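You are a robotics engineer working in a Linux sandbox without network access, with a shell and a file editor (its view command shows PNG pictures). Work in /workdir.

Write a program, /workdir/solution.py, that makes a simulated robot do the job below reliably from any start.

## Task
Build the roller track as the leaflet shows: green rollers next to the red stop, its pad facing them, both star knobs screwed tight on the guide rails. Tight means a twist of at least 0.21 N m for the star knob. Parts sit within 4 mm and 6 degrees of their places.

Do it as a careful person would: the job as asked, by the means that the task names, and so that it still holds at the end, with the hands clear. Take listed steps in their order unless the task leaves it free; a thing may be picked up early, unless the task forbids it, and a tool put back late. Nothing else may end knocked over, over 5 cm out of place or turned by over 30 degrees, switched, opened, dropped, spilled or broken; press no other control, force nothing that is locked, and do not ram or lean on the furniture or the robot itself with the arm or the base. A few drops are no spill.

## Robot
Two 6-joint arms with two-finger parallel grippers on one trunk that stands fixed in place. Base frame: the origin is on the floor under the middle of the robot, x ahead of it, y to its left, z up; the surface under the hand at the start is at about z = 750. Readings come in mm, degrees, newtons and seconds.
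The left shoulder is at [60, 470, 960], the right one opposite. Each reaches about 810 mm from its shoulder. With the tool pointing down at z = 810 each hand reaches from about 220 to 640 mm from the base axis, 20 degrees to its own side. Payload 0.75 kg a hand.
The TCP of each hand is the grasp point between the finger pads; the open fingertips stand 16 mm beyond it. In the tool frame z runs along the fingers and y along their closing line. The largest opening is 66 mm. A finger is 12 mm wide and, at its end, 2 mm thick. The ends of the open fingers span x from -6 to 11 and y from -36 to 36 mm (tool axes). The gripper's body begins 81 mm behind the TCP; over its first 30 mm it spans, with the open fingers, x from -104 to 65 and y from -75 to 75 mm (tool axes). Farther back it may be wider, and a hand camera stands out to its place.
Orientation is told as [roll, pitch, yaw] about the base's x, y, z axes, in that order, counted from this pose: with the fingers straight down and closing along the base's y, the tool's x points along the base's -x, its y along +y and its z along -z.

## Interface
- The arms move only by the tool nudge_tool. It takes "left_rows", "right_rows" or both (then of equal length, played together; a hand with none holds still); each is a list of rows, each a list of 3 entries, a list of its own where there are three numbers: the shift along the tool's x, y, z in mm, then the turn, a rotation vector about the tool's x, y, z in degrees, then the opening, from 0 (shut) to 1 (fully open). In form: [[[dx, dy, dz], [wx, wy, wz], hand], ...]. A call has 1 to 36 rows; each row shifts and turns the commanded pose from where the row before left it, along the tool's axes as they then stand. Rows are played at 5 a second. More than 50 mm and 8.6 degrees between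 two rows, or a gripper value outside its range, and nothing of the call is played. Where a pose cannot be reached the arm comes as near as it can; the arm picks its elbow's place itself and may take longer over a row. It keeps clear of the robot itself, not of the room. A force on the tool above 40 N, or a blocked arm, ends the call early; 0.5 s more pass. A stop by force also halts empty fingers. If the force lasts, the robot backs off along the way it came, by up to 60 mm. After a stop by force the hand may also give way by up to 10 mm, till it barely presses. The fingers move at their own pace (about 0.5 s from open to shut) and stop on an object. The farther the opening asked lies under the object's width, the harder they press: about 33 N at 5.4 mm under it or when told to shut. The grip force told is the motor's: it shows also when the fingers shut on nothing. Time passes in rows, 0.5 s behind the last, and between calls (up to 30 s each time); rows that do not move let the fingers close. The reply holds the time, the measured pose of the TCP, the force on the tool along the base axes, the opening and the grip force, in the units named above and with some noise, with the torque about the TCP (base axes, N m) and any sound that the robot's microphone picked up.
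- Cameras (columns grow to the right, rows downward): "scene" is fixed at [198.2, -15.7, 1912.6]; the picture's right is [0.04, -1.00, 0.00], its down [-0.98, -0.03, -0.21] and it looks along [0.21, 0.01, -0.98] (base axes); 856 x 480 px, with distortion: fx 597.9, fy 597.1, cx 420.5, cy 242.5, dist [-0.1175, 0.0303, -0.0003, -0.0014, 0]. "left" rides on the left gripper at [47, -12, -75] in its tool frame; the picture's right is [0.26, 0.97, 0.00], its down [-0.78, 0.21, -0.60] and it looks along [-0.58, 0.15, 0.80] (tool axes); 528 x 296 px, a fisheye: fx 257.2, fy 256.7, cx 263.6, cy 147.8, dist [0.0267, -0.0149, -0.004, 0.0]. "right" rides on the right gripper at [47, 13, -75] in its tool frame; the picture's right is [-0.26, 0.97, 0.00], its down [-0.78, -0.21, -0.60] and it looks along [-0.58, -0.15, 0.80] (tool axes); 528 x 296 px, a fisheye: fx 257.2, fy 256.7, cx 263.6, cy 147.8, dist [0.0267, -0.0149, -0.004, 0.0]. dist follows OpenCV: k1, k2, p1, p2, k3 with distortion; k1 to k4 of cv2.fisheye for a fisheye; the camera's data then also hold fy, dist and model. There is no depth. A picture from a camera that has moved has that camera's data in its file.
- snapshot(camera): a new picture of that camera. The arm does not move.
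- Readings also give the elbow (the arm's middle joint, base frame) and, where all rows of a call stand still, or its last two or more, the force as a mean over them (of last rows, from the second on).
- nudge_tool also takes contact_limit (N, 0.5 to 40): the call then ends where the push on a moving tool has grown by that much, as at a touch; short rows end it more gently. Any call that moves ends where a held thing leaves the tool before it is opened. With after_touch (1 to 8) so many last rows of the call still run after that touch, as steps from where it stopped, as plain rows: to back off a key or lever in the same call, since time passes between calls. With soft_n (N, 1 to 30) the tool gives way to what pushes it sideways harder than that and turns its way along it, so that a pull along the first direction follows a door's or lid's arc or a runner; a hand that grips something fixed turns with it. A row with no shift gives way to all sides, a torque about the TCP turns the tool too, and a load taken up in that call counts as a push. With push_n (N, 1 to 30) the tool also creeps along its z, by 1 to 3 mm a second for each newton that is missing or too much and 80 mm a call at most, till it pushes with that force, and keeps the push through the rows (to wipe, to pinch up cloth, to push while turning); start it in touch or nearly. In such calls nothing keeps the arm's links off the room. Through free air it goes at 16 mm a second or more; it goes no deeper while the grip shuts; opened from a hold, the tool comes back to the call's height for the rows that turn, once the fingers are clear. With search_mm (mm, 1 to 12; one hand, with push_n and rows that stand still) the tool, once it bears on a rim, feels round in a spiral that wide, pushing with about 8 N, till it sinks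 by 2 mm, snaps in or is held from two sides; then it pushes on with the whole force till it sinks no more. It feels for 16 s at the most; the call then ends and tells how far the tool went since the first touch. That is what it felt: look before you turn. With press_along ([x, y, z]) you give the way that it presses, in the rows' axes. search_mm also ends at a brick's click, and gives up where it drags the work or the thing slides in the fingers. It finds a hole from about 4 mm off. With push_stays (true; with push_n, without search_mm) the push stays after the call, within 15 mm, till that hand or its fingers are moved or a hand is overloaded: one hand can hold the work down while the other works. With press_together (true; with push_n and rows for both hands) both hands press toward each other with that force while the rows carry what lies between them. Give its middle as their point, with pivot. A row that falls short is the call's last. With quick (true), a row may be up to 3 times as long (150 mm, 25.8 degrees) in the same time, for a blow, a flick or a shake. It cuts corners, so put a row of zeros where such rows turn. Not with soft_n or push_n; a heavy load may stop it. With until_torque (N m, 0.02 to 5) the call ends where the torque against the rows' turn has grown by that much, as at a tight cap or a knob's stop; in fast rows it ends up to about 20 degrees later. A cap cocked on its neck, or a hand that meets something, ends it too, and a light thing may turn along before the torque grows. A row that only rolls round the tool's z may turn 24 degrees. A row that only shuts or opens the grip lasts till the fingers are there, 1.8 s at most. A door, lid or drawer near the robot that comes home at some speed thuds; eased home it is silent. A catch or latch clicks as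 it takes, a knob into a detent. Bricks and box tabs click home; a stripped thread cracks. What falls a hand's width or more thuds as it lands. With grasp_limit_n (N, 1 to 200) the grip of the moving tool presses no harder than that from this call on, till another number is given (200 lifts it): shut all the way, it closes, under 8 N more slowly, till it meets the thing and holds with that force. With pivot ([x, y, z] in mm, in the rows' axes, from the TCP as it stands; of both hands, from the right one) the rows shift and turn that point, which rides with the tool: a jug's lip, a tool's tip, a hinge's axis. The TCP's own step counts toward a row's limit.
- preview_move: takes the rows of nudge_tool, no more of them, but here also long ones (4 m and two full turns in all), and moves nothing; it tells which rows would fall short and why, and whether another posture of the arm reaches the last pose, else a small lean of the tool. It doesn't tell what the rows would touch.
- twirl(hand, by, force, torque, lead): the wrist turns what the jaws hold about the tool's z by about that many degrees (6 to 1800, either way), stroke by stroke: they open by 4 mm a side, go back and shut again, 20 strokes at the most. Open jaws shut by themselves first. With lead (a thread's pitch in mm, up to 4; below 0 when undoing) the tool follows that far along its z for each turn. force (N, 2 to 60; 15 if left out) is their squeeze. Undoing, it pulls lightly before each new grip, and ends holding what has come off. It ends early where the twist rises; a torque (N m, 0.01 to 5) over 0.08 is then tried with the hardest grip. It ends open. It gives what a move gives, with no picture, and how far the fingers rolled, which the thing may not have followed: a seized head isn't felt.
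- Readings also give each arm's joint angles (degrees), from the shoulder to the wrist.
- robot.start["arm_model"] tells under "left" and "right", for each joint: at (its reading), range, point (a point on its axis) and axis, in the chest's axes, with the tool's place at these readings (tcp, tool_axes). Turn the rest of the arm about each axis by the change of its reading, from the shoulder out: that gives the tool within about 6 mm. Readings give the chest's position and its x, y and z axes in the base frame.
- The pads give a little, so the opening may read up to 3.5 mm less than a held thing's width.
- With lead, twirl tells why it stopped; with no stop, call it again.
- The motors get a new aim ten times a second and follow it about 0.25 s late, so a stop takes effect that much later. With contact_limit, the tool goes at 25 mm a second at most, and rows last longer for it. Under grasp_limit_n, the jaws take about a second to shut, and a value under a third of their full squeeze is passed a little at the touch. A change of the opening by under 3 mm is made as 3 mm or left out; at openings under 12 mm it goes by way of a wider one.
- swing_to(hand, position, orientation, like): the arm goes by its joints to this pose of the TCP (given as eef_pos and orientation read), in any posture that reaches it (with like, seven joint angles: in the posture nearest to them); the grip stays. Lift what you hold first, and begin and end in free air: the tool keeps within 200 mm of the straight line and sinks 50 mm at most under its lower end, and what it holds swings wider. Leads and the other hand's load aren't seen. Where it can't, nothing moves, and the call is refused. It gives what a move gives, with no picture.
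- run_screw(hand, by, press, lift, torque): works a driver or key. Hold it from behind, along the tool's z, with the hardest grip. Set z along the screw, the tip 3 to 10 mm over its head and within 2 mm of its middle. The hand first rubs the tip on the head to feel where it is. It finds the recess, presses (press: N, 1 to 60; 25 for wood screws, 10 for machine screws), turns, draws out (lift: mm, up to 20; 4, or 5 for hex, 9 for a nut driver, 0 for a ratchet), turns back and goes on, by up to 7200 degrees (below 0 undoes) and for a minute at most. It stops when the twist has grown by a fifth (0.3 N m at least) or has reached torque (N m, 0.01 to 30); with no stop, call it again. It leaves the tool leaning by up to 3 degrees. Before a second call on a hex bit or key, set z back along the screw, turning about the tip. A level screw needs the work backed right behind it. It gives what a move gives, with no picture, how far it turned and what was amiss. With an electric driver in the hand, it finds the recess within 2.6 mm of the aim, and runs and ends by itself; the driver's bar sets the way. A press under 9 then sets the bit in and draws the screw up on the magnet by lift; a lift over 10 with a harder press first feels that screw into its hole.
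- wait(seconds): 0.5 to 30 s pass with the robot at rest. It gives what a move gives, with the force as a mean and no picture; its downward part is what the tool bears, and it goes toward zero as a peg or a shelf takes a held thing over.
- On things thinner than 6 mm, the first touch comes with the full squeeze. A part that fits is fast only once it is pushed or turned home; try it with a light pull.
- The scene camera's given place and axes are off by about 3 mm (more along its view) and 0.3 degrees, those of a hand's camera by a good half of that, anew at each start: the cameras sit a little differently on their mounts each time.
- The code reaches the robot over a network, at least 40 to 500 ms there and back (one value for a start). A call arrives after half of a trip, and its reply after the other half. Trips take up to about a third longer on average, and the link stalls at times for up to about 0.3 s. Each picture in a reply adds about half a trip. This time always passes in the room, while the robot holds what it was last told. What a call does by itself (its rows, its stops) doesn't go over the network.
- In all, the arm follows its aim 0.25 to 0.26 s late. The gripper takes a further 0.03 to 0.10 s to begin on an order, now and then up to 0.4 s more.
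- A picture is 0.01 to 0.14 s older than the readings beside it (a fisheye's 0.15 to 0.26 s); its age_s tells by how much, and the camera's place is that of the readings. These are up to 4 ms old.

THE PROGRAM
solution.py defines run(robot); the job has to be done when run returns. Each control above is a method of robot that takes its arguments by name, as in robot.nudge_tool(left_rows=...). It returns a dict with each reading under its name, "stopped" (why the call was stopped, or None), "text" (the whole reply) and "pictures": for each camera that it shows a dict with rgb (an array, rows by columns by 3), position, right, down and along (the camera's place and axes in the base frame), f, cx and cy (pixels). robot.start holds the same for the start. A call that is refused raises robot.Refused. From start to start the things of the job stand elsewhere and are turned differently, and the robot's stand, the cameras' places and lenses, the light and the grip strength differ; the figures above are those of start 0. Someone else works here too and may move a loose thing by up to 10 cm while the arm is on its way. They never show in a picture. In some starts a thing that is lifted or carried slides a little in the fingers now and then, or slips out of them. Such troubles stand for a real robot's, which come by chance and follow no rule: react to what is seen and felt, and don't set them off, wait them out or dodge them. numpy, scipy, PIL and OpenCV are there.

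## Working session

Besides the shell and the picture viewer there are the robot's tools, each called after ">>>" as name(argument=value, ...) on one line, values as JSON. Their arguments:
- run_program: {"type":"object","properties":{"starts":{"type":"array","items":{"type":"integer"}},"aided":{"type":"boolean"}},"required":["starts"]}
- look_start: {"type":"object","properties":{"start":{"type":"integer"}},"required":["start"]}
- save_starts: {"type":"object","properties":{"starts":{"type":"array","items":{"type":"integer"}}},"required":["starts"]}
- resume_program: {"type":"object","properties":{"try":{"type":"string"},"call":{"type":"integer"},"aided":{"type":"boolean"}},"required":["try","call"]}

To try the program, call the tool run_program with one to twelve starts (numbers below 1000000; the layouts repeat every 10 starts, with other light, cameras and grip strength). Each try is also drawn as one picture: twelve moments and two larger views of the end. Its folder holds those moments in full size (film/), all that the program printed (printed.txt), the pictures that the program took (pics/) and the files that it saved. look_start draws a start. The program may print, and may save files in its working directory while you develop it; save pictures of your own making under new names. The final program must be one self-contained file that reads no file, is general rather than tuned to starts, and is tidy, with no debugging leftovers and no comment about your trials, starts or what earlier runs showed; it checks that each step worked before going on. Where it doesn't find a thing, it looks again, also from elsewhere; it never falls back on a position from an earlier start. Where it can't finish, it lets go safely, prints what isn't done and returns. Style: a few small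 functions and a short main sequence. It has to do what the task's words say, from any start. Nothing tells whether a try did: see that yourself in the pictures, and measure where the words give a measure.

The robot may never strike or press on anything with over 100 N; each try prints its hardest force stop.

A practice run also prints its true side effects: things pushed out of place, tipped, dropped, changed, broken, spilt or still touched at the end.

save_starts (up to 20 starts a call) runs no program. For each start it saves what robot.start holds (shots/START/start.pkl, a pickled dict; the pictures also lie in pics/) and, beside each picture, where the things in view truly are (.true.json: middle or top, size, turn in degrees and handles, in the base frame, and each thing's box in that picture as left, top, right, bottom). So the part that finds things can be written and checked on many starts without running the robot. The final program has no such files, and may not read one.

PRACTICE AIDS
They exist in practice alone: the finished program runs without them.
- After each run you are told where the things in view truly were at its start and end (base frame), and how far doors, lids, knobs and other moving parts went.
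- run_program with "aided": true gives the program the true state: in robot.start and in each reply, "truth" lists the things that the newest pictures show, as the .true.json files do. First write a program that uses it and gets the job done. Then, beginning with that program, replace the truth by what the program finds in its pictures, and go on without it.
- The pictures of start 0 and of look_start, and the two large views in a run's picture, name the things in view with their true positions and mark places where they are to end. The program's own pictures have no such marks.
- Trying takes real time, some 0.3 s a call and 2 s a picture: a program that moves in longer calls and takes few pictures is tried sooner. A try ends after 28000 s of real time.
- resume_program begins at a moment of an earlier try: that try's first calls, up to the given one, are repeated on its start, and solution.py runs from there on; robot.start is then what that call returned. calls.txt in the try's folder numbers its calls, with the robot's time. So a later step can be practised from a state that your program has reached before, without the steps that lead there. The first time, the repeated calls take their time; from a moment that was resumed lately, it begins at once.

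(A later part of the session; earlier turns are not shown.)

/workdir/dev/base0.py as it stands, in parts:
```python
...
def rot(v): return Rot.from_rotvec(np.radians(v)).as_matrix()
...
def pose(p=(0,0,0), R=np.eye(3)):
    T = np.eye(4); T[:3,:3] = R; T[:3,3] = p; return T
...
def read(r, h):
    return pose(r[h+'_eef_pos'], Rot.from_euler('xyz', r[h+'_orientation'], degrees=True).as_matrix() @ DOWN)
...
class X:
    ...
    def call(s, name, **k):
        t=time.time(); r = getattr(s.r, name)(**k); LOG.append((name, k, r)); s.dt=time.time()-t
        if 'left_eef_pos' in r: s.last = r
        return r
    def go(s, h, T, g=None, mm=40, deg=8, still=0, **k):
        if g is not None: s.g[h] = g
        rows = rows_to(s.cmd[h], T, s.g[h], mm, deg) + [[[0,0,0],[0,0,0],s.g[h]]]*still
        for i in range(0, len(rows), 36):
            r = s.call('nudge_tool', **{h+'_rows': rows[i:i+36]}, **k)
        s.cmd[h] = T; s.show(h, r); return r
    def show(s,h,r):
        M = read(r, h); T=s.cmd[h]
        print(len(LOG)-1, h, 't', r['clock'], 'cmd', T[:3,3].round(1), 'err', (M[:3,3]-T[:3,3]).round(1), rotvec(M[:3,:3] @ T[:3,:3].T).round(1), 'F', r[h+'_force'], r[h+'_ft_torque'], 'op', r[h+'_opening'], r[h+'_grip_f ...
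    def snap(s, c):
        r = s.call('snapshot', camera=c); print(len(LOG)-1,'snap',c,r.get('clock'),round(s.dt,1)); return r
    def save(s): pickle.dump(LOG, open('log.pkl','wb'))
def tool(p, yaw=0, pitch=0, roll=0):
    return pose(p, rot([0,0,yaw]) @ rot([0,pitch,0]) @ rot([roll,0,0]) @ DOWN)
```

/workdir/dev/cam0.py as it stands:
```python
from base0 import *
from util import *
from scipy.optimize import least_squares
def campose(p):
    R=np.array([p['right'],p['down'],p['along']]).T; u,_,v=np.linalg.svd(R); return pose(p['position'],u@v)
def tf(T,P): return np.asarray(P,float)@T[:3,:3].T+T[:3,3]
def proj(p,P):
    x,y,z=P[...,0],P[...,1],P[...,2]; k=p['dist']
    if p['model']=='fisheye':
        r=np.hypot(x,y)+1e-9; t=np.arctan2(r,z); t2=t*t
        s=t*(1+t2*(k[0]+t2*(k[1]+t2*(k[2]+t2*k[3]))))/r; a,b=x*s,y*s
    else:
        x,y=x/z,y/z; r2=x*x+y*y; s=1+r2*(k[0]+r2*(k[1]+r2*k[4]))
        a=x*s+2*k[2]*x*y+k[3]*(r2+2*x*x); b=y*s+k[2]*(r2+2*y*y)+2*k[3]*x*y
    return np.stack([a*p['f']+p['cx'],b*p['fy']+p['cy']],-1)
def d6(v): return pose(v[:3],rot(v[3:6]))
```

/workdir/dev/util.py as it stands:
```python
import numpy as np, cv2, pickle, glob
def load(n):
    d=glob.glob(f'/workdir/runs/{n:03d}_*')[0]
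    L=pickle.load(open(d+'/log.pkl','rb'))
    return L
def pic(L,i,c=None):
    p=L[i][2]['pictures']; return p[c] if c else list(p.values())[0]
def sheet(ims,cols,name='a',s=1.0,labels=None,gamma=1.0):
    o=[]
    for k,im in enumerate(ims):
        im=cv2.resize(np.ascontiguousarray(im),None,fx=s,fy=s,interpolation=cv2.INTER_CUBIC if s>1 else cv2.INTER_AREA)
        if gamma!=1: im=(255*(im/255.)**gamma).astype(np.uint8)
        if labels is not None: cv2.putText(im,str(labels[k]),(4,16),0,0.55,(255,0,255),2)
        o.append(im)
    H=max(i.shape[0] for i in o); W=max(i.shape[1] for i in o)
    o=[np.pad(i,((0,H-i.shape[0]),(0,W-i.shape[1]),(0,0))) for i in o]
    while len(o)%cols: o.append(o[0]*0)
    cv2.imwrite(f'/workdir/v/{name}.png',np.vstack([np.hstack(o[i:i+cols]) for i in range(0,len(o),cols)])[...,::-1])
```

View /workdir/v/a.png

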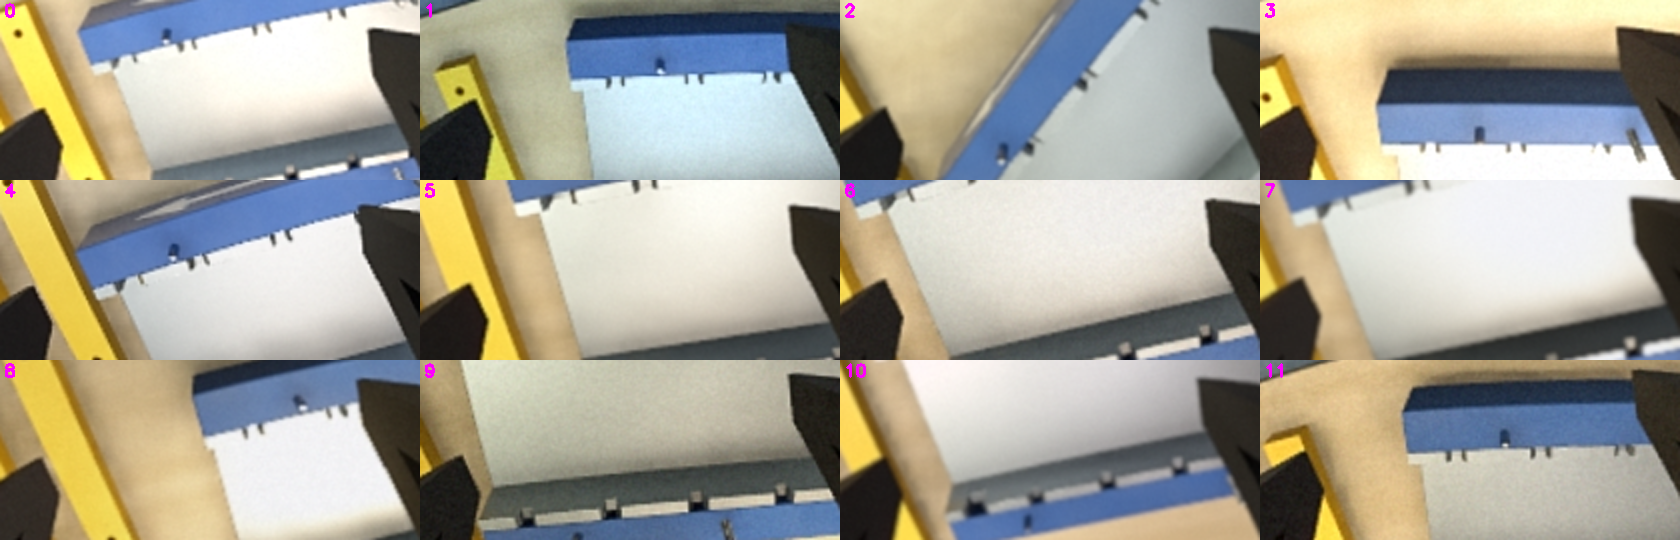

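```bash
cd /workdir/dev && cat >> base0.py <<'E'
SH = {'left': np.array([60,470,960.]), 'right': np.array([60,-470,960.])}
UP, BEND, FORE, HAND = 305.94, 11.31, 300.0, 200.0
def fk(h,q):
    A = rot([0,0,q[0]]); B = A @ rot([0,q[1]+q[2],0])
    R = B @ rot([0,0,q[3]]) @ rot([0,q[4],0]) @ rot([0,0,q[5]])
    return pose(SH[h] + UP*(A @ rot([0,q[1]+BEND,0]))[:,2] + FORE*B[:,2] + HAND*R[:,2], R)
def ik(h,T):
    w = T[:3,3]-HAND*T[:3,2]-SH[h]; d = np.linalg.norm(w)
    az = np.degrees(np.arctan2(w[1],w[0])); el = np.degrees(np.arccos(w[2]/d))
    a = np.degrees(np.arccos(np.clip((UP**2+d*d-FORE**2)/(2*UP*d),-1,1))); b = np.degrees(np.arccos(np.clip((FORE**2+d*d-UP**2)/(2*FORE*d),-1,1)))
    M = (rot([0,0,az]) @ rot([0,el+b,0])).T @ T[:3,:3]
    return np.r_[az, el-a-BEND, a+b+BEND, Rot.from_matrix(M).as_euler('ZYZ',degrees=True)]
def joints(r,h):
    q=np.array(r[h+'_joint angles'])[[0,1,3,4,5,6]]
    return q*([-1,1,1,-1,1,-1] if h=='left' else 1)
E
cat > e2.py <<'E'
def run(robot):
    x = X(robot); rg=np.random.default_rng(0)
    try:
        x.go('left', tool([330,420,1000],0,0))
        for c in ([420,-100,930],[330,-400,900]):
            q0=ik('right',tool(c,20,0))
            x.go('right', fk('right',q0))
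            for i in range(2): x.show('right',x.call('wait',seconds=1.0))
            for i in range(30):
                q=q0+rg.normal(size=6)*(1.0 if i<15 else 0.4)
                x.go('right', fk('right',q))
                if i%10==0: x.show('right',x.call('wait',seconds=2.0))
        for h,c in (('right',[380,-20,900]),('left',[380,20,900])):
            x.go(h, tool([c[0],c[1],960],0,0))
            x.go(h, tool([410,-20 if h=='right' else 20,880],90 if h=='right' else -90,15))
            for g in (1,.75,.5,.25,0):
                x.go(h,x.cmd[h],g=g,still=2); x.snap(h)
            x.go(h, tool([c[0],c[1],980],0,0),g=1)
            x.go(h, tool([330,-420 if h=='right' else 420,1000],0,0))
    finally:
        x.save()
E
cat base0.py e2.py > ../solution.py
```

```text
(no output)
```

>>> run_program(starts=[0])

```text
start 0: the program ran to its end; ended at 155 s after 101 calls; force stops 0; side effects: none; picture: runs/004_start0/film.png
truly, at the start (base frame, mm): blue track frame middle [425.0, -20.0, 803.0], turned -90.0 degrees; steel roller middle [365.0, 244.0, 777.0], turned -90.0 degrees; steel roller middle [365.0, 374.0, 777.0], turned -90.0 degrees; steel roller middle [525.0, 245.0, 777.0], turned -90.0 degrees; steel roller middle [499.0, 428.0, 777.0], turned 12.0 degrees; green brake roller middle [365.0, 309.0, 777.0], turned -90.0 degrees; green brake roller middle [525.0, 310.0, 777.0], turned -90.0 degrees; red end stop middle [538.0, -445.0, 792.0], turned -60.0 degrees; yellow guide rail middle [445.0, -256.0, 772.0], turned -180.0 degrees; yellow guide rail middle [445.0, -322.0, 772.0], turned -180.0 degrees; star knob middle [325.0, -410.0, 775.0], turned 90.0 degrees; star knob middle [331.0, -489.0, 766.0],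 turned -6.0 degrees; roller track board middle [445.0, -20.0, 762.0], turned -90.0 degrees
truly, at the end (base frame, mm): blue track frame middle [425.0, -20.0, 803.0], turned -90.0 degrees; steel roller middle [365.0, 244.0, 777.0], turned -90.0 degrees; steel roller middle [365.0, 374.0, 777.0], turned -90.0 degrees; steel roller middle [525.0, 245.0, 777.0], turned -90.0 degrees; steel roller middle [499.0, 428.0, 777.0], turned 12.0 degrees; green brake roller middle [365.0, 309.0, 777.0], turned -90.0 degrees; green brake roller middle [525.0, 310.0, 777.0], turned -90.0 degrees; red end stop middle [538.0, -445.0, 792.0], turned -60.0 degrees; yellow guide rail middle [445.0, -256.0, 772.0], turned -180.0 degrees; yellow guide rail middle [445.0, -322.0, 772.0], turned -180.0 degrees; star knob middle [325.0, -410.0, 775.0], turned 90.0 degrees; star knob middle [331.0, -489.0, 766.0], turned -6.0 degrees
0.] err [-18.    0.9  48.2] [  7.2  -6.7 -52.3] F [-4.4, -5.8, 0.4] [0.24, -0.22, 0.01] op 66.0 0.1 None [] 1.8
77 snap right None 1.5
78 right t 115.0 cmd [410. -20. 880.] err [-18.5   0.1  47.2] [  6.9  -6.6 -52.3] F [0.0, 0.3, 1.5] [-0.18, 0.26, 0.02] op 50.0 0.0 None [] 1.6
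79 snap right None 1.7
80 right t 117.5 cmd [410. -20. 880.] err [-18.1   0.4  40.4] [  6.4  -6.5 -52.2] F [3.2, 3.2, -0.8] [-0.23, 0.3, 0.01] op 33.0 0.1 None [] 1.5
81 snap right None 2.0
82 right t 119.9 cmd [410. -20. 880.] err [-18.1   0.3  40.5] [  6.4  -6.5 -52.2] F [1.8, 2.7, -2.1] [-0.14, 0.0, -0.05] op 17.1 0.0 None [] 1.7
83 snap right None 1.5
84 right t 122.4 cmd [410. -20. 880.] err [-17.7   0.4  47.7] [  7.1  -6.6 -52.3] F [-2.0, -3.2, 1.6] [0.37, -0.11, 0.02] op 0.0 25.7 None [] 1.5
85 snap right None 1.7
86 right t 126.6 cmd [380. -20. 980.] err [-20.7  19.4  28.7] [  5.4  -6.7 -51.7] F [1.2, 0.6, -5.5] [0.36, -0.12, 0.05] op 66.0 0.1 None [] 3.4
87 right t 129.7 cmd [ 330. -420. 1000.] err [-315.9  214.2  -24. ] [  7.2  -7.4 -52. ] F [-2.3, 9.2, -0.3] [0.3, 0.2, 0.04] op 66.0 0.1 None [] 3.9
88 left t 132.9 cmd [380.  20. 960.] err [-0.1  1.   1.1] [ 0.1 -0.  -0.3] F [-11.8, 16.7, -4.3] [-0.19, -0.02, -0.04] op 66.0 0.0 None [] 3.0
89 left t 135.2 cmd [410.  20. 880.] err [-19.7  -1.9  48.2] [-7.2 -7.  52.4] F [-5.2, 7.5, 0.8] [-0.3, -0.06, -0.02] op 66.0 0.0 None [] 2.0
90 left t 136.7 cmd [410.  20. 880.] err [-19.6  -1.9  48.3] [-7.2 -7.  52.4] F [-3.8, 6.0, 1.1] [-0.29, -0.11, -0.03] op 66.0 0.1 None [] 2.2
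91 snap left None 1.5
92 left t 139.2 cmd [410.  20. 880.] err [-19.6  -1.5  44. ] [-6.8 -6.9 51.9] F [2.6, -4.2, 0.8] [0.29, 0.08, 0.04] op 50.0 0.1 None [] 1.4
93 snap left None 1.5
94 left t 141.6 cmd [410.  20. 880.] err [-19.5  -1.5  47.9] [-7.  -7.  51.9] F [-4.9, 5.6, 1.3] [-0.22, -0.27, 0.05] op 33.0 0.1 None [] 1.5
95 snap left None 1.5
96 left t 144.2 cmd [410.  20. 880.] err [-19.1  -1.8  48.8] [-7.2 -7.  51.9] F [-4.0, 5.5, 1.4] [-0.2, -0.26, 0.02] op 17.1 0.0 None [] 1.6
97 snap left None 2.0
98 left t 146.8 cmd [410.  20. 880.] err [-19.2  -1.5  48.7] [-7.1 -6.9 51.9] F [-1.9, 2.7, 2.0] [-0.37, -0.09, -0.02] op 0.0 25.5 None [] 1.5
99 snap left None 1.5
100 left t 151.0 cmd [380.  20. 980.] err [-21.5 -18.5  27.4] [-5.1 -6.4 51.9] F [2.3, -4.4, -6.1] [-0.34, -0.04, -0.1] op 66.0 0.1 None [] 2.9
101 left t 154.2 cmd [ 330.  420. 1000.] err [-318.8 -215.1  -24.5] [-7.4 -7.5 52. ] F [-2.9, -10.1, -1.1] [-0.29, 0.21, -0.02] op 66.0 0.0 None [] 3.0
```

```bash
cd /workdir/dev && python - <<'E'
from cam0 import *
np.set_printoptions(suppress=True,linewidth=200,formatter={'float':lambda x:'%5.2f'%x})
L=load(4)
print(L[75][2]['stopped'], '|', [ (k,v) for k,v in L[75][2].items() if not k.startswith(('left_','right_','chest','text'))])
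cmd=read(L[0][2],'right'); q_=joints(L[0][2],'right')
for i,(n,k,r) in enumerate(L[:74]):
    for row in k.get('right_rows',[]): cmd=cmd@pose(row[0],rot(row[1]))
    M=read(r,'right'); q=ik('right',M); qc=ik('right',cmd)
    if i<38: print(i,n[:4],'dq',q-q_,'c-q',qc-q, 'ik-j',(q-joints(r,'right'))[:3]); 
    q_=q
E
```

```text
None | [('stopped', None), ('clock', 110.9), ('right hand out of reach, approached as far as the arm can', 'row 6 (row 6: the arm is stretched; short by 7.0 mm and 8.0 degrees)'), ("right joints allow a turn about the tool's z of", [150.0, -190.0]), ('pictures', {})]
0 star dq [ 0.03 -0.04  0.01 -0.04  0.07  0.11] c-q [ 0.00  0.00  0.00  0.00  0.00  0.00] ik-j [ 0.03 -0.04  0.01]
1 nudg dq [-0.05  0.02 -0.05  0.09  0.08 -0.04] c-q [ 0.05 -0.02  0.05 -0.09 -0.08  0.04] ik-j [-0.02 -0.02 -0.04]
2 nudg dq [-14.82 19.91 -6.66  0.36 -13.74 -34.36] c-q [ 0.23  0.51 -0.62 -0.31 -0.30 -0.03] ik-j [ 0.06 -0.11  0.11]
3 wait dq [ 0.01  0.13 -0.20  0.05 -0.06  0.01] c-q [ 0.21  0.38 -0.42 -0.36 -0.24 -0.04] ik-j [-0.03 -0.08  0.11]
4 wait dq [-0.00 -0.05  0.06  0.05 -0.15 -0.11] c-q [ 0.22  0.43 -0.48 -0.40 -0.09  0.07] ik-j [-0.03 -0.23  0.17]
5 nudg dq [ 0.09  0.07 -0.12  0.01 -0.40 -0.01] c-q [ 0.25  0.23  0.28 -0.31 -0.23  0.45] ik-j [-0.04 -0.16  0.05]
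6 wait dq [ 0.09  0.00  0.17 -0.00 -0.17  0.09] c-q [ 0.16  0.23  0.11 -0.31 -0.06  0.35] ik-j [ 0.05 -0.16  0.22]
7 nudg dq [ 1.27  0.85 -0.72 -1.18 -0.01 -0.05] c-q [ 0.07  0.46 -0.52 -0.50 -0.13  0.09] ik-j [ 0.02 -0.12  0.11]
8 nudg dq [-3.93  0.22 -1.30  0.25  0.19 -0.38] c-q [ 0.37 -0.92  0.24 -0.21 -0.24  0.11] ik-j [-0.01 -0.10  0.00]
9 nudg dq [ 3.03  0.51  0.66  1.97 -0.33  0.24] c-q [ 0.08 -0.17  0.70 -0.09 -0.03  0.53] ik-j [ 0.02 -0.09  0.06]
10 nudg dq [ 0.17  0.03  0.06 -1.72  0.07  0.13] c-q [ 0.40 -1.14  0.03 -0.65  0.10  0.27] ik-j [-0.01 -0.06  0.12]
11 nudg dq [-1.66  0.02  0.09  0.85  0.71  0.12] c-q [ 0.14 -1.46  0.52 -0.04  0.07  0.29] ik-j [ 0.04 -0.05  0.11]
12 nudg dq [ 0.25 -0.16  1.43  1.11 -1.39  1.06] c-q [ 0.24 -1.23  0.03 -0.19 -0.02  0.38] ik-j [-0.01 -0.10  0.14]
13 nudg dq [ 2.13 -0.07 -0.18 -1.36  2.41  0.64] c-q [ 0.11 -0.25 -0.31 -0.64  0.29  0.19] ik-j [ 0.02 -0.07  0.06]
14 nudg dq [ 0.28  0.01 -0.01 -0.88 -0.71 -1.28] c-q [ 0.28  0.28 -0.20 -0.65 -0.47  0.17] ik-j [ 0.01 -0.06  0.14]
15 nudg dq [-3.06  0.01 -0.03  1.23 -1.58 -0.94] c-q [ 0.25 -0.65 -0.10  0.03 -0.07 -0.21] ik-j [ 0.04 -0.15  0.22]
16 nudg dq [ 0.73 -0.97  1.00 -0.35  1.13 -0.22] c-q [ 0.38 -1.24  0.21 -0.82  0.32  0.41] ik-j [-0.03 -0.12  0.12]
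17 wait dq [ 0.05 -0.11  0.15 -0.23  0.17  0.08] c-q [ 0.33 -1.14  0.06 -0.59  0.14  0.33] ik-j [ 0.02 -0.13  0.17]
18 nudg dq [ 2.31  0.75 -0.47 -1.79 -0.08  0.88] c-q [ 0.04  0.61 -0.58 -0.51 -0.06  0.39] ik-j [ 0.03 -0.19  0.20]
19 nudg dq [-0.68 -0.29  0.83  0.60 -0.94  0.25] c-q [ 0.14 -1.04 -0.23 -0.22  0.17  0.40] ik-j [-0.05 -0.07  0.14]
20 nudg dq [-0.93  0.99 -0.90  0.68 -0.02 -1.44] c-q [ 0.11  0.58 -0.96 -0.22  0.46 -0.19] ik-j [ 0.02 -0.08  0.04]
21 nudg dq [-1.30  0.13 -0.27  1.98  0.09  2.38] c-q [ 0.09 -0.92 -0.30 -0.27  0.00  0.21] ik-j [ 0.02 -0.05  0.07]
22 nudg dq [ 1.06 -0.03 -0.93 -1.17  0.77 -1.05] c-q [ 0.19 -0.89 -0.12 -0.69  0.09 -0.02] ik-j [-0.02 -0.08  0.04]
23 nudg dq [ 0.27 -0.30 -0.21 -0.59  0.24 -0.04] c-q [ 0.09 -1.45 -0.28 -0.37 -0.05  0.00] ik-j [ 0.06 -0.19  0.13]
24 nudg dq [-0.03 -0.32  0.20  0.09 -0.36 -0.24] c-q [-0.01 -1.32  0.41 -0.41 -0.17  0.09] ik-j [ 0.03 -0.11  0.13]
25 nudg dq [-0.84  0.05 -0.17  0.18  0.25  0.03] c-q [-0.01 -0.79 -0.00 -0.04 -0.17 -0.11] ik-j [-0.01 -0.06  0.06]
26 nudg dq [ 1.13 -0.11  0.18  0.31  0.56 -0.01] c-q [ 0.04 -1.14  0.62 -0.10 -0.36  0.29] ik-j [ 0.02 -0.16  0.14]
27 nudg dq [-0.02 -0.05  0.02 -0.50 -0.07 -0.15] c-q [ 0.10 -0.45  0.06 -0.46 -0.68 -0.34] ik-j [ 0.00 -0.11  0.16]
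28 wait dq [ 0.01  0.03 -0.13 -0.04  0.01  0.01] c-q [ 0.09 -0.48  0.19 -0.42 -0.69 -0.35] ik-j [ 0.01 -0.09  0.13]
29 nudg dq [-0.86  0.07 -0.17  0.10 -0.84 -0.17] c-q [ 0.06 -0.78  0.10 -0.36 -0.21  0.23] ik-j [-0.05 -0.12 -0.04]
30 nudg dq [ 0.69 -0.10  0.16  0.63  0.30  0.50] c-q [ 0.08 -0.25  0.16 -0.17  0.46  0.09] ik-j [ 0.04 -0.12  0.13]
31 nudg dq [-1.11  0.03  0.07  0.03  0.22 -0.52] c-q [ 0.11 -0.32  0.23 -0.45 -0.17  0.30] ik-j [ 0.03 -0.09  0.09]
32 nudg dq [ 1.23  0.05 -0.62 -0.21 -0.11  0.66] c-q [-0.05 -1.01 -0.05 -0.45 -0.53 -0.09] ik-j [-0.04 -0.04 -0.02]
33 nudg dq [-0.09 -0.12  0.13 -0.23 -0.23 -1.06] c-q [-0.20 -0.71  0.24 -0.38  0.02 -0.05] ik-j [-0.03 -0.16  0.21]
34 nudg dq [-0.04  0.04 -0.09 -0.51  0.39  0.03] c-q [ 0.07 -0.83  0.20 -0.63 -0.17  0.39] ik-j [-0.07 -0.12  0.12]
35 nudg dq [ 0.00 -0.03  0.99  0.39 -0.14  0.14] c-q [-0.26 -0.85  0.41 -0.08 -0.19 -0.23] ik-j [ 0.03 -0.15  0.01]
36 nudg dq [ 0.54 -0.12  0.30  0.23 -0.18  0.31] c-q [ 0.07 -0.27 -0.19 -0.28  0.32  0.21] ik-j [-0.02 -0.16  0.21]
37 nudg dq [-0.28  0.07 -0.58  0.20 -0.70 -0.00] c-q [-0.07 -0.77 -0.63 -0.09 -0.12 -0.04] ik-j [ 0.00 -0.09  0.12]
```

```bash
cd /workdir/dev && python - <<'E'
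from cam0 import *
L=load(3)
def crop(i,x,y,w=130,h=90): return pic(L,i)['rgb'][y:y+h,x:x+w]
sheet([crop(6,175,110),crop(18,310,0),crop(14,25,0),crop(10,200,0),crop(8,290,0),crop(16,205,60),crop(18,40,50),crop(8,70,40),crop(16,215,180)],3,'a',4.5,gamma=0.8)
E
```

```text
(no output)
```

View /workdir/v/a.png

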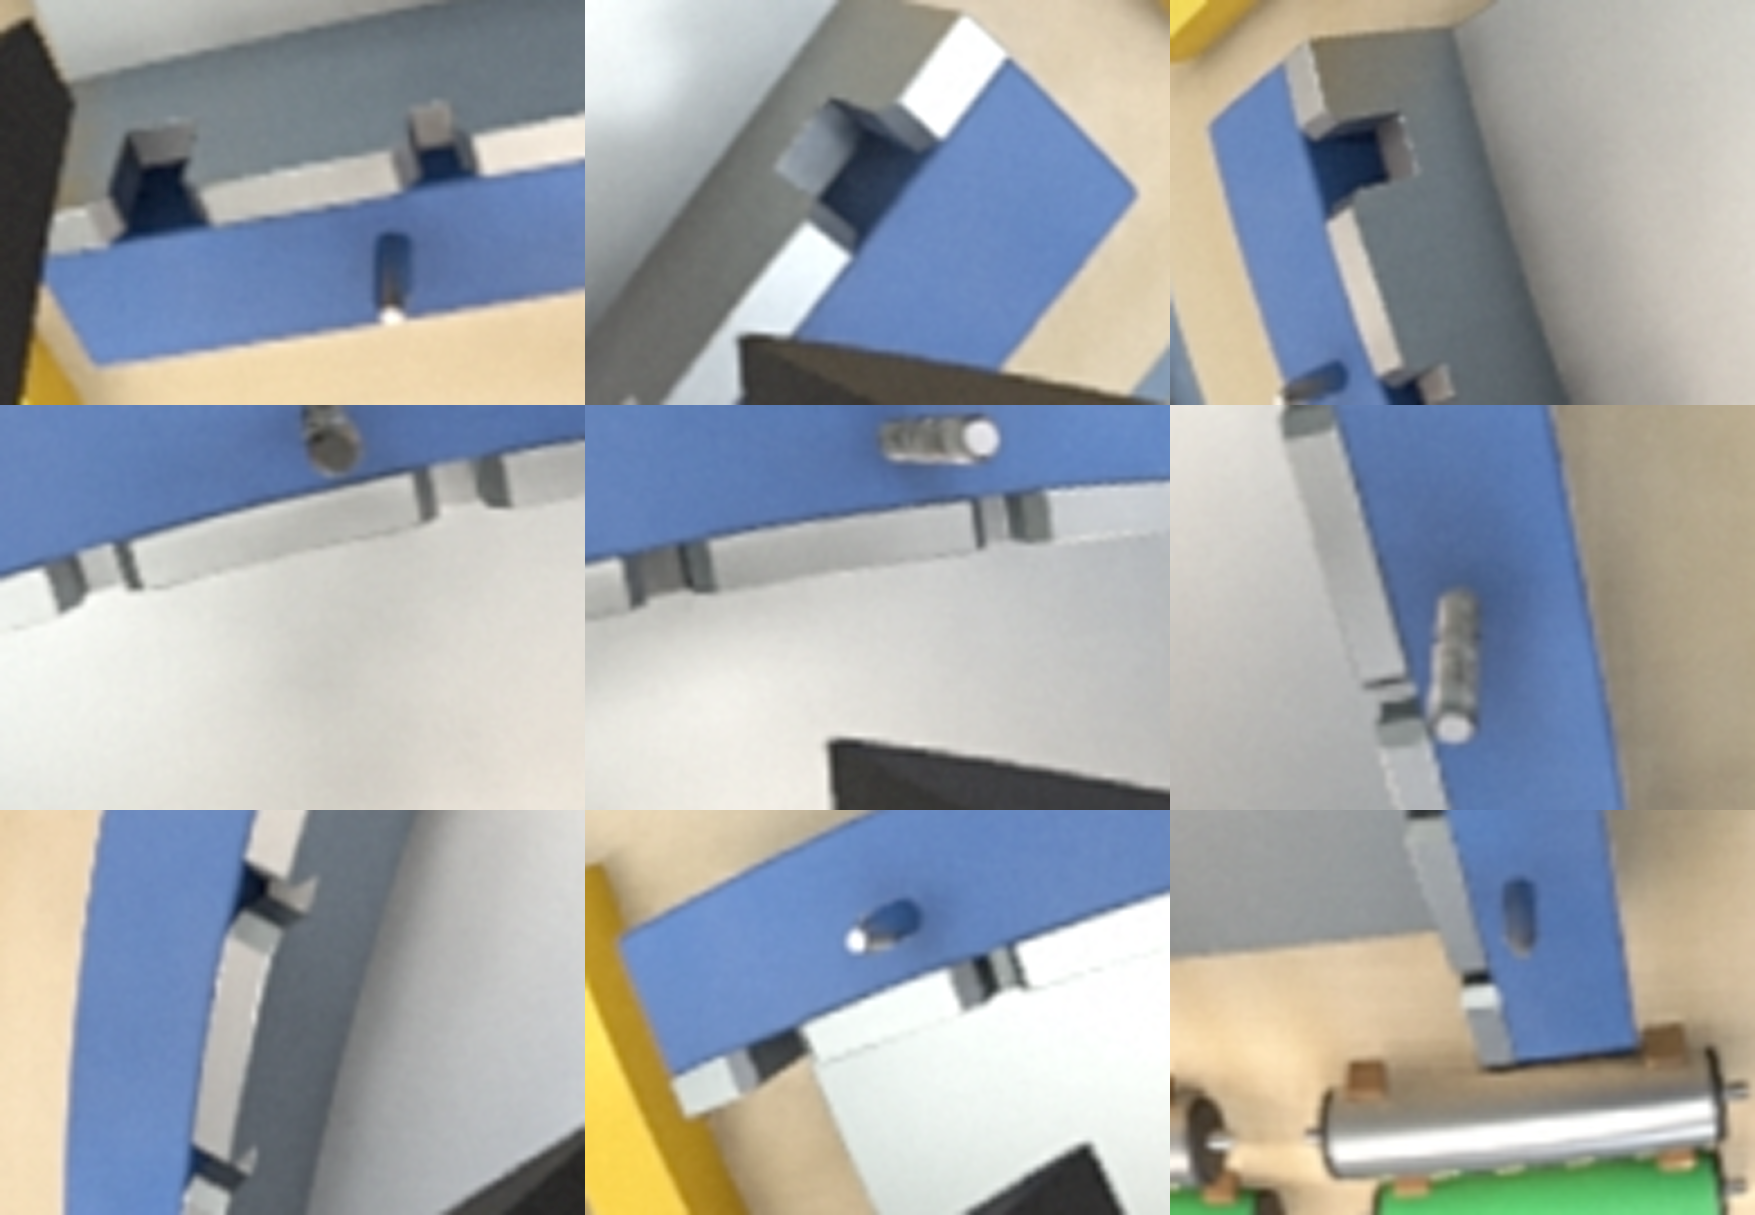

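```bash
mkdir -p /workdir/src && cd /workdir/src && cat > a_geometry.py <<'E'
"""Builds the roller track: steel rollers, green rollers, end stop, guide rails, star knobs.

Lengths are in mm and angles in degrees; poses are 4 x 4 matrices.
"""
import itertools

import cv2
import numpy as np
from scipy.spatial import ConvexHull
from scipy.spatial.transform import Rotation

# ---------------------------------------------------------------- geometry

X, Y, Z = np.eye(3)
DOWN = np.diag([-1.0, 1.0, -1.0])
norm = np.linalg.norm


def unit(v):
    return np.asarray(v, float) / (norm(v, axis=-1, keepdims=True) + 1e-12)


def rot(vector):
    return cv2.Rodrigues(np.radians(np.asarray(vector, float)))[0]


def rotvec(R):
    return np.degrees(Rotation.from_matrix(R).as_rotvec())


def pose(p=(0, 0, 0), R=np.eye(3)):
    T = np.eye(4)
    T[:3, :3], T[:3, 3] = R, p
    return T


def turned(vector):
    return pose(R=rot(vector))


def inv(T):
    return pose(-T[:3, :3].T @ T[:3, 3], T[:3, :3].T)


def apply(T, points):
    return np.asarray(points, float) @ T[:3, :3].T + T[:3, 3]


def moved(T, shift, turn=(0, 0, 0)):
    """T shifted along the outer axes and turned about its own origin."""
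    return pose(T[:3, 3] + shift, rot(turn) @ T[:3, :3])


def difference(A, B):
    """The shift and turn with which moved() takes B to A."""
    return np.r_[A[:3, 3] - B[:3, 3], rotvec(A[:3, :3] @ B[:3, :3].T)]


def between(A, B, share):
    d = difference(B, A) * share
    return moved(A, d[:3], d[3:])


def angle(a, b):
    return np.degrees(np.arccos(np.clip(unit(a) @ unit(b), -1, 1)))


def heading(v):
    return np.degrees(np.arctan2(v[1], v[0]))


E
cat > b_shapes.py <<'E'
# ---------------------------------------------------------------- shapes

def box(xs, ys, zs):
    return np.array(list(itertools.product(xs, ys, zs)), float)


def lathe(profile, at=(0, 0), sides=20):
    """Corners of a round solid about z, from (radius, height) pairs."""
    a = np.arange(sides) * 2 * np.pi / sides
    return np.vstack([np.c_[at[0] + r * np.cos(a), at[1] + r * np.sin(a), np.full(sides, z)] for r, z in profile])


class Shape:
    """A thing made of convex solids, each given as (colour, corners)."""

    def __init__(self, solids, step=2.0):
        self.corners = np.vstack([corners for _, corners in solids])
        self.planes, edges, colours = [], [], []
        for colour, corners in solids:
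            hull = ConvexHull(corners)
            self.planes.append(np.unique(hull.equations.round(5), axis=0))
            for face, others in enumerate(hull.neighbors):
                for k, other in enumerate(others):
                    m, n = hull.equations[[face, other], :3]
                    if other > face and m @ n < 0.9999:
                        a, b = corners[np.delete(hull.simplices[face], k)]
                        count = max(1, round(norm(b - a) / step))
                        edges += [(a + (b - a) * (i + 0.5) / count, (b - a) / count, m, n) for i in range(count)]
                        colours += [colour] * count
        self.points, self.steps, self.side_a, self.side_b = np.transpose(edges, (1, 0, 2))
        self.colours = np.array(colours)
        self.sharp = np.sum(self.side_a * self.side_b, 1) < 0.85
        self.rank = np.arange(len(colours)) * 0.618034 % 1
        self.exposed = self.distance(self.points + 0.8 * unit(self.side_a + self.side_b)) > 0.3

    def distance(self, points):
        """About how far points lie outside the shape."""
        return np.min([np.max(points @ p[:, :3].T + p[:, 3], axis=-1) for p in self.planes], axis=0)

    def hides(self, eye, points, grown=-0.3):
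        """Which points the shape hides from the eye."""
        hidden = np.zeros(len(points), bool)
        for p in self.planes:
            slope = (points - eye) @ p[:, :3].T + 1e-9
            t = (grown - p[:, :3] @ eye - p[:, 3]) / slope
            enter, leave = np.where(slope < 0, t, 0).max(1), np.where(slope > 0, t, 1).min(1)
            hidden |= np.maximum(enter, 0) < np.minimum(leave, 1)
        return hidden

    def edges(self, eye, spacing):
        """Edge samples seen from the eye, about spacing (radians) apart, and which of them are outline."""
        sight = self.points - eye
        a, b = np.sum(self.side_a * sight, 1) < 0, np.sum(self.side_b * sight, 1) < 0
        length = norm(np.cross(self.steps, sight), axis=1) / np.sum(sight ** 2, 1)
        seen = np.flatnonzero(((a != b) | (a & self.sharp)) & self.exposed & (self.rank < length / spacing))
        seen = seen[~self.hides(eye, self.points[seen])]
        return seen, (a != b)[seen]


E
cd ../dev; python - <<'E'
from cam0 import *
L=load(3); C=pickle.load(open('cams3.pkl','rb'))
F=pose([425,-20,762],rot([0,0,-90]))
def ortho(i,v0,v1,z=51.5,s=5):
    u,v=np.meshgrid(np.arange(-190,190,1/s),np.arange(v0,v1,1/s)); P=np.stack([u,v,u*0+z],-1)
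    uv=proj(pic(L,i),tf(inv(C[i])@F,P)).astype(np.float32)
    im=cv2.remap(pic(L,i)['rgb'],uv[...,0],uv[...,1],cv2.INTER_CUBIC)
    for k in range(-180,181,10):
        cv2.line(im,(int((k+190)*s),0),(int((k+190)*s),14 if k%50==0 else 7),(255,0,0),1)
    for k in range(-100,101,10): cv2.line(im,(0,int((k-v0)*s)),(14,int((k-v0)*s)),(255,0,0),1)
    return im
sheet([ortho(8,-100,-50),ortho(10,-100,-50),ortho(18,-100,-50),ortho(16,-100,-50),ortho(8,50,100)],1,'a')
E
```

```text
(no output)
```

View /workdir/v/a.png

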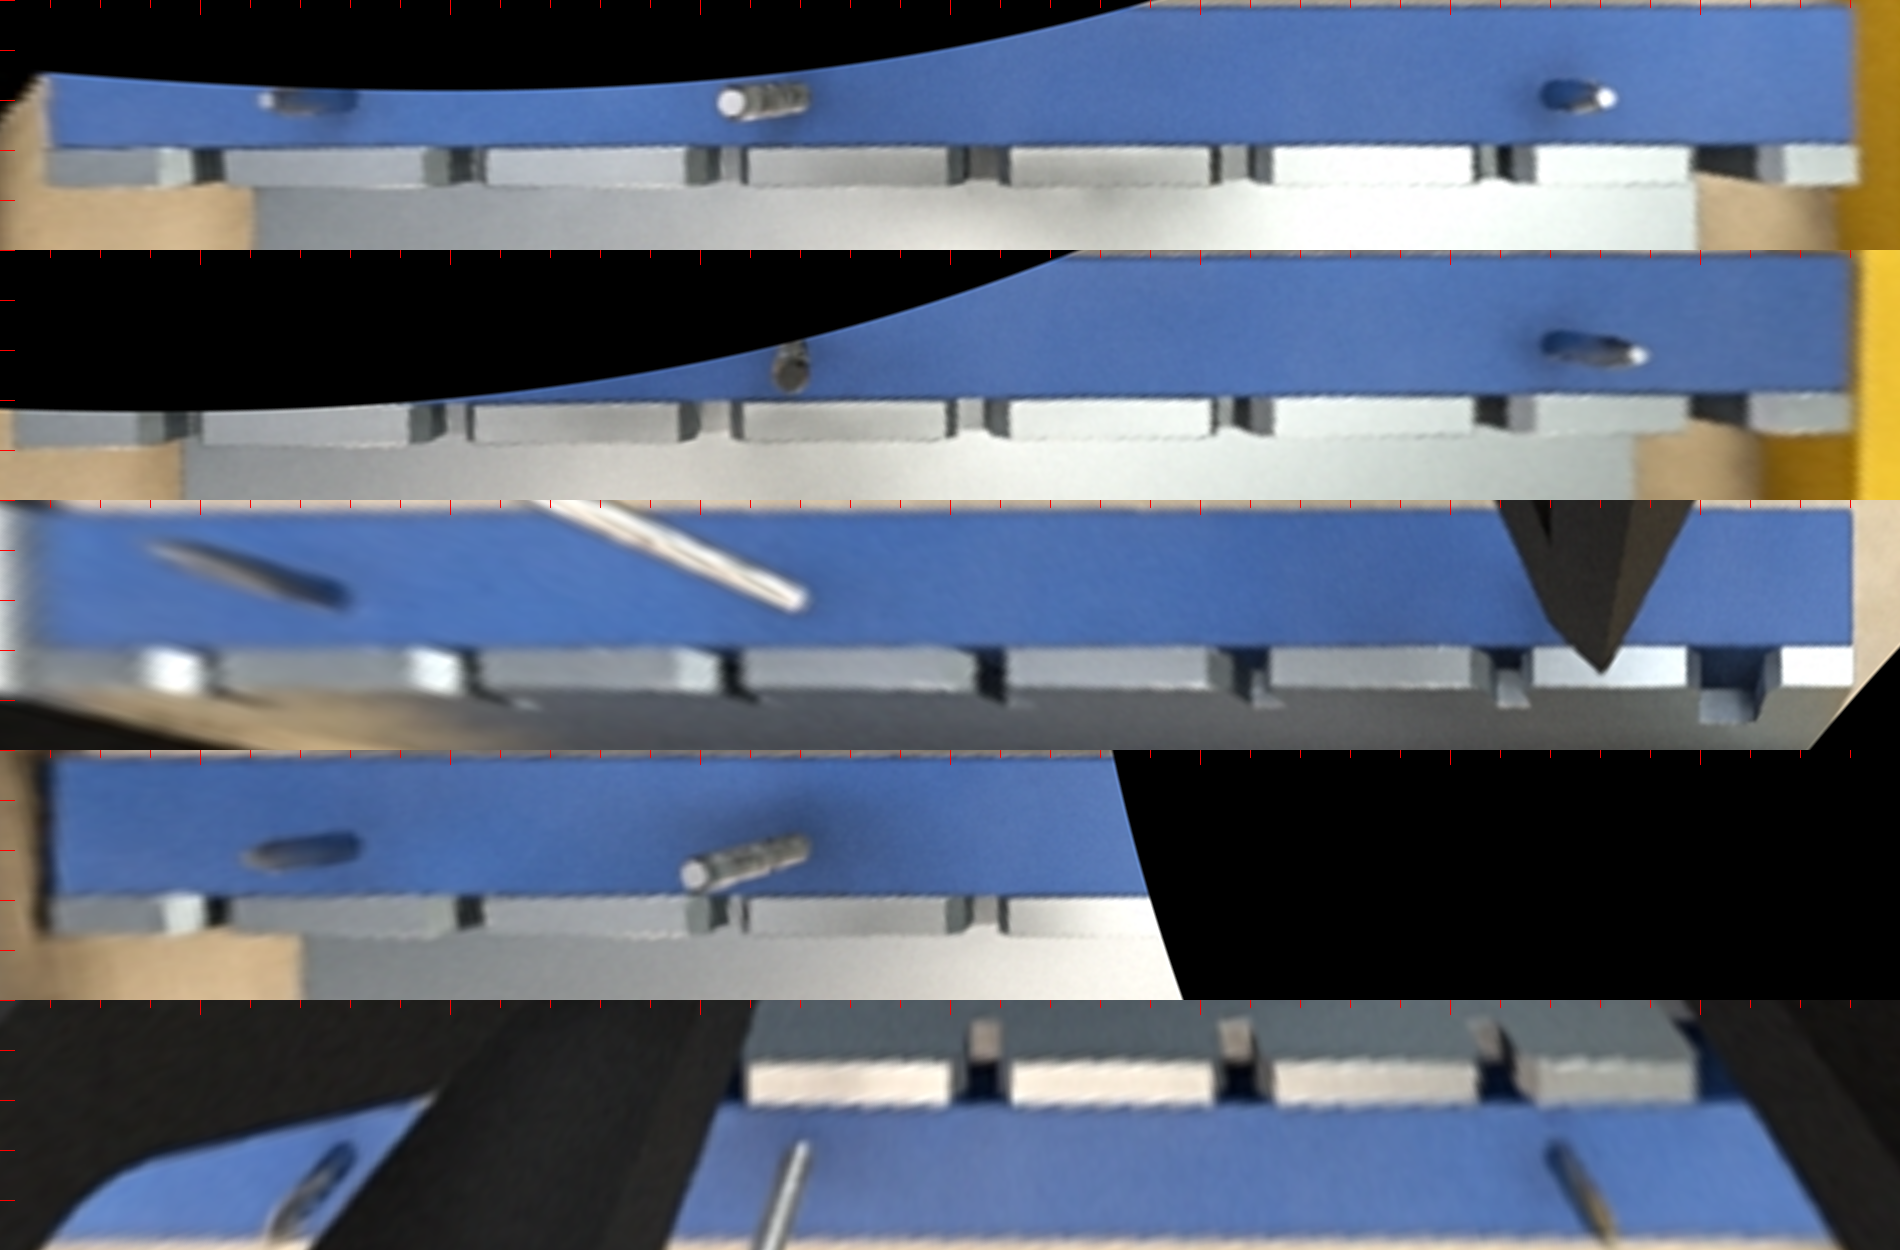

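```bash
cd /workdir/dev && python - <<'E'
from cam0 import *
L=load(4)
I=[77,91,81,95,85,99]; sheet([pic(L,i)['rgb'] for i in I],2,'a',1.8,I,gamma=0.6)
E
```

```text
(no output)
```

View /workdir/v/a.png

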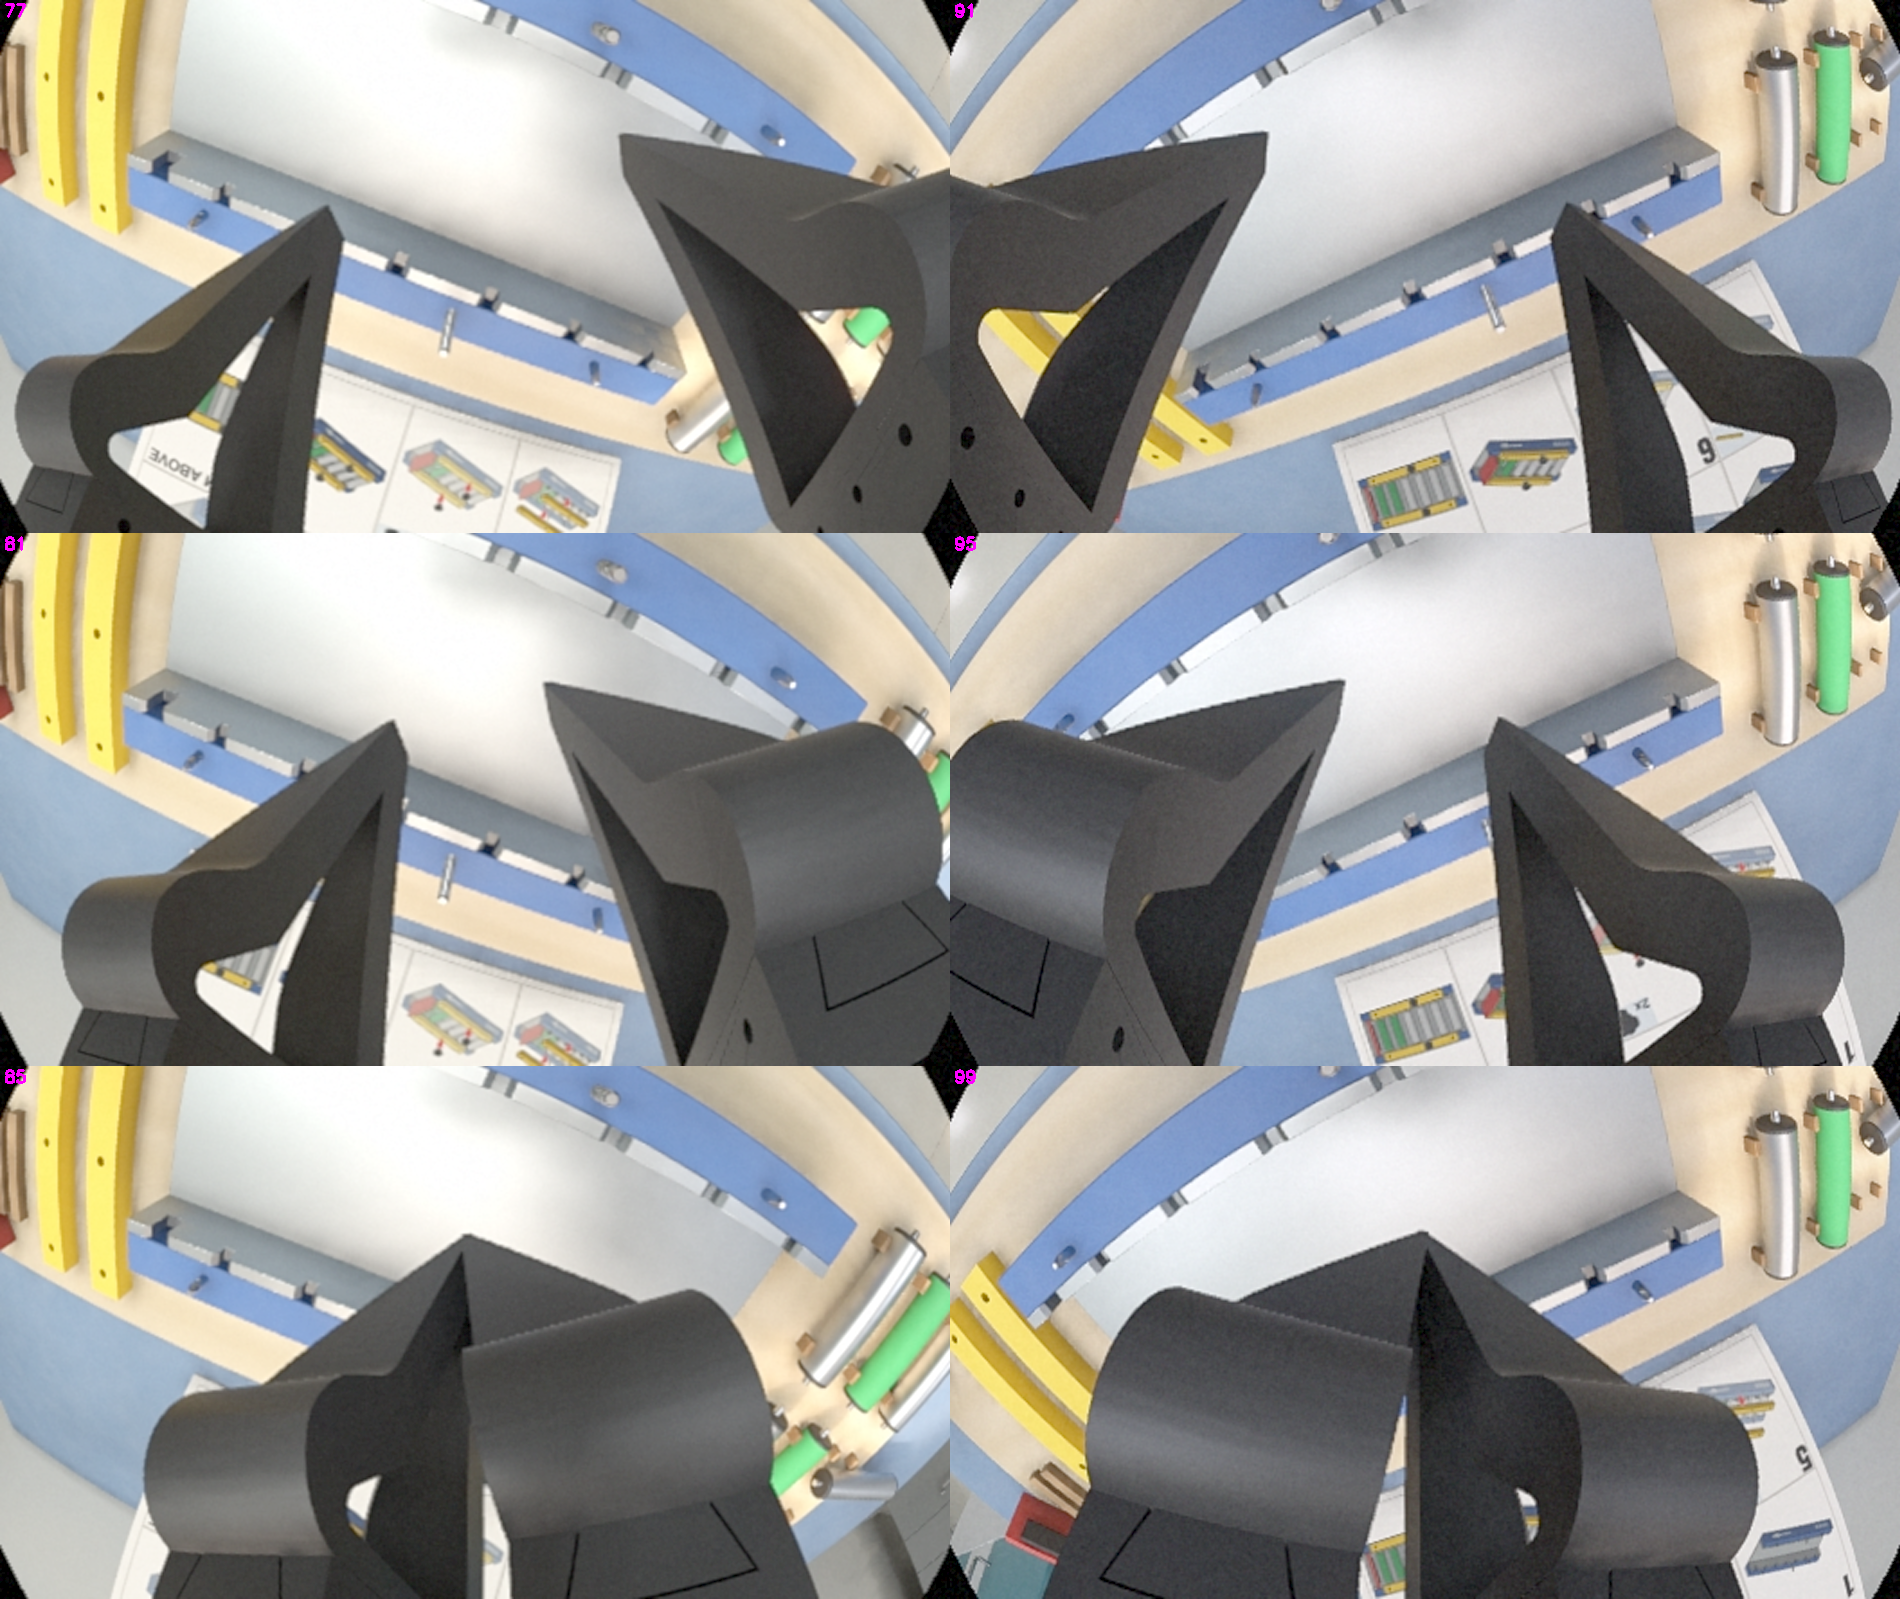

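```bash
cd /workdir/dev && python - <<'E'
from cam0 import *
out=[]
for h in ['right','left']:
    A=[];ims=[]
    for s in range(20):
        d=pickle.load(open(f'../shots/{s}/start.pkl','rb')); p=d['pictures'][h]
        A.append(inv(read(d,h))@campose(p)); ims.append(p['rgb'])
    M=np.mean(A,0); im=np.mean(ims,0).astype(np.uint8)
    for y in (33,-33):
        s=4.5; x,z=np.meshgrid(np.arange(-60,45,1/s),np.arange(-90,25,1/s)); uv=proj(p,tf(inv(M),np.stack([x,x*0+y,z],-1))).astype(np.float32)
        o=cv2.remap(im,uv[...,0],uv[...,1],cv2.INTER_CUBIC); o=(255*(o/255)**.5).astype(np.uint8)
        for k in range(-90,50,10):
            for j in range(-90,50,10): cv2.circle(o,(int((k+60)*s),int((j+90)*s)),3 if k==j==0 else 1,(255,0,0),-1)
        out.append(o)
sheet(out,4)
E
```

```text
(no output)
```

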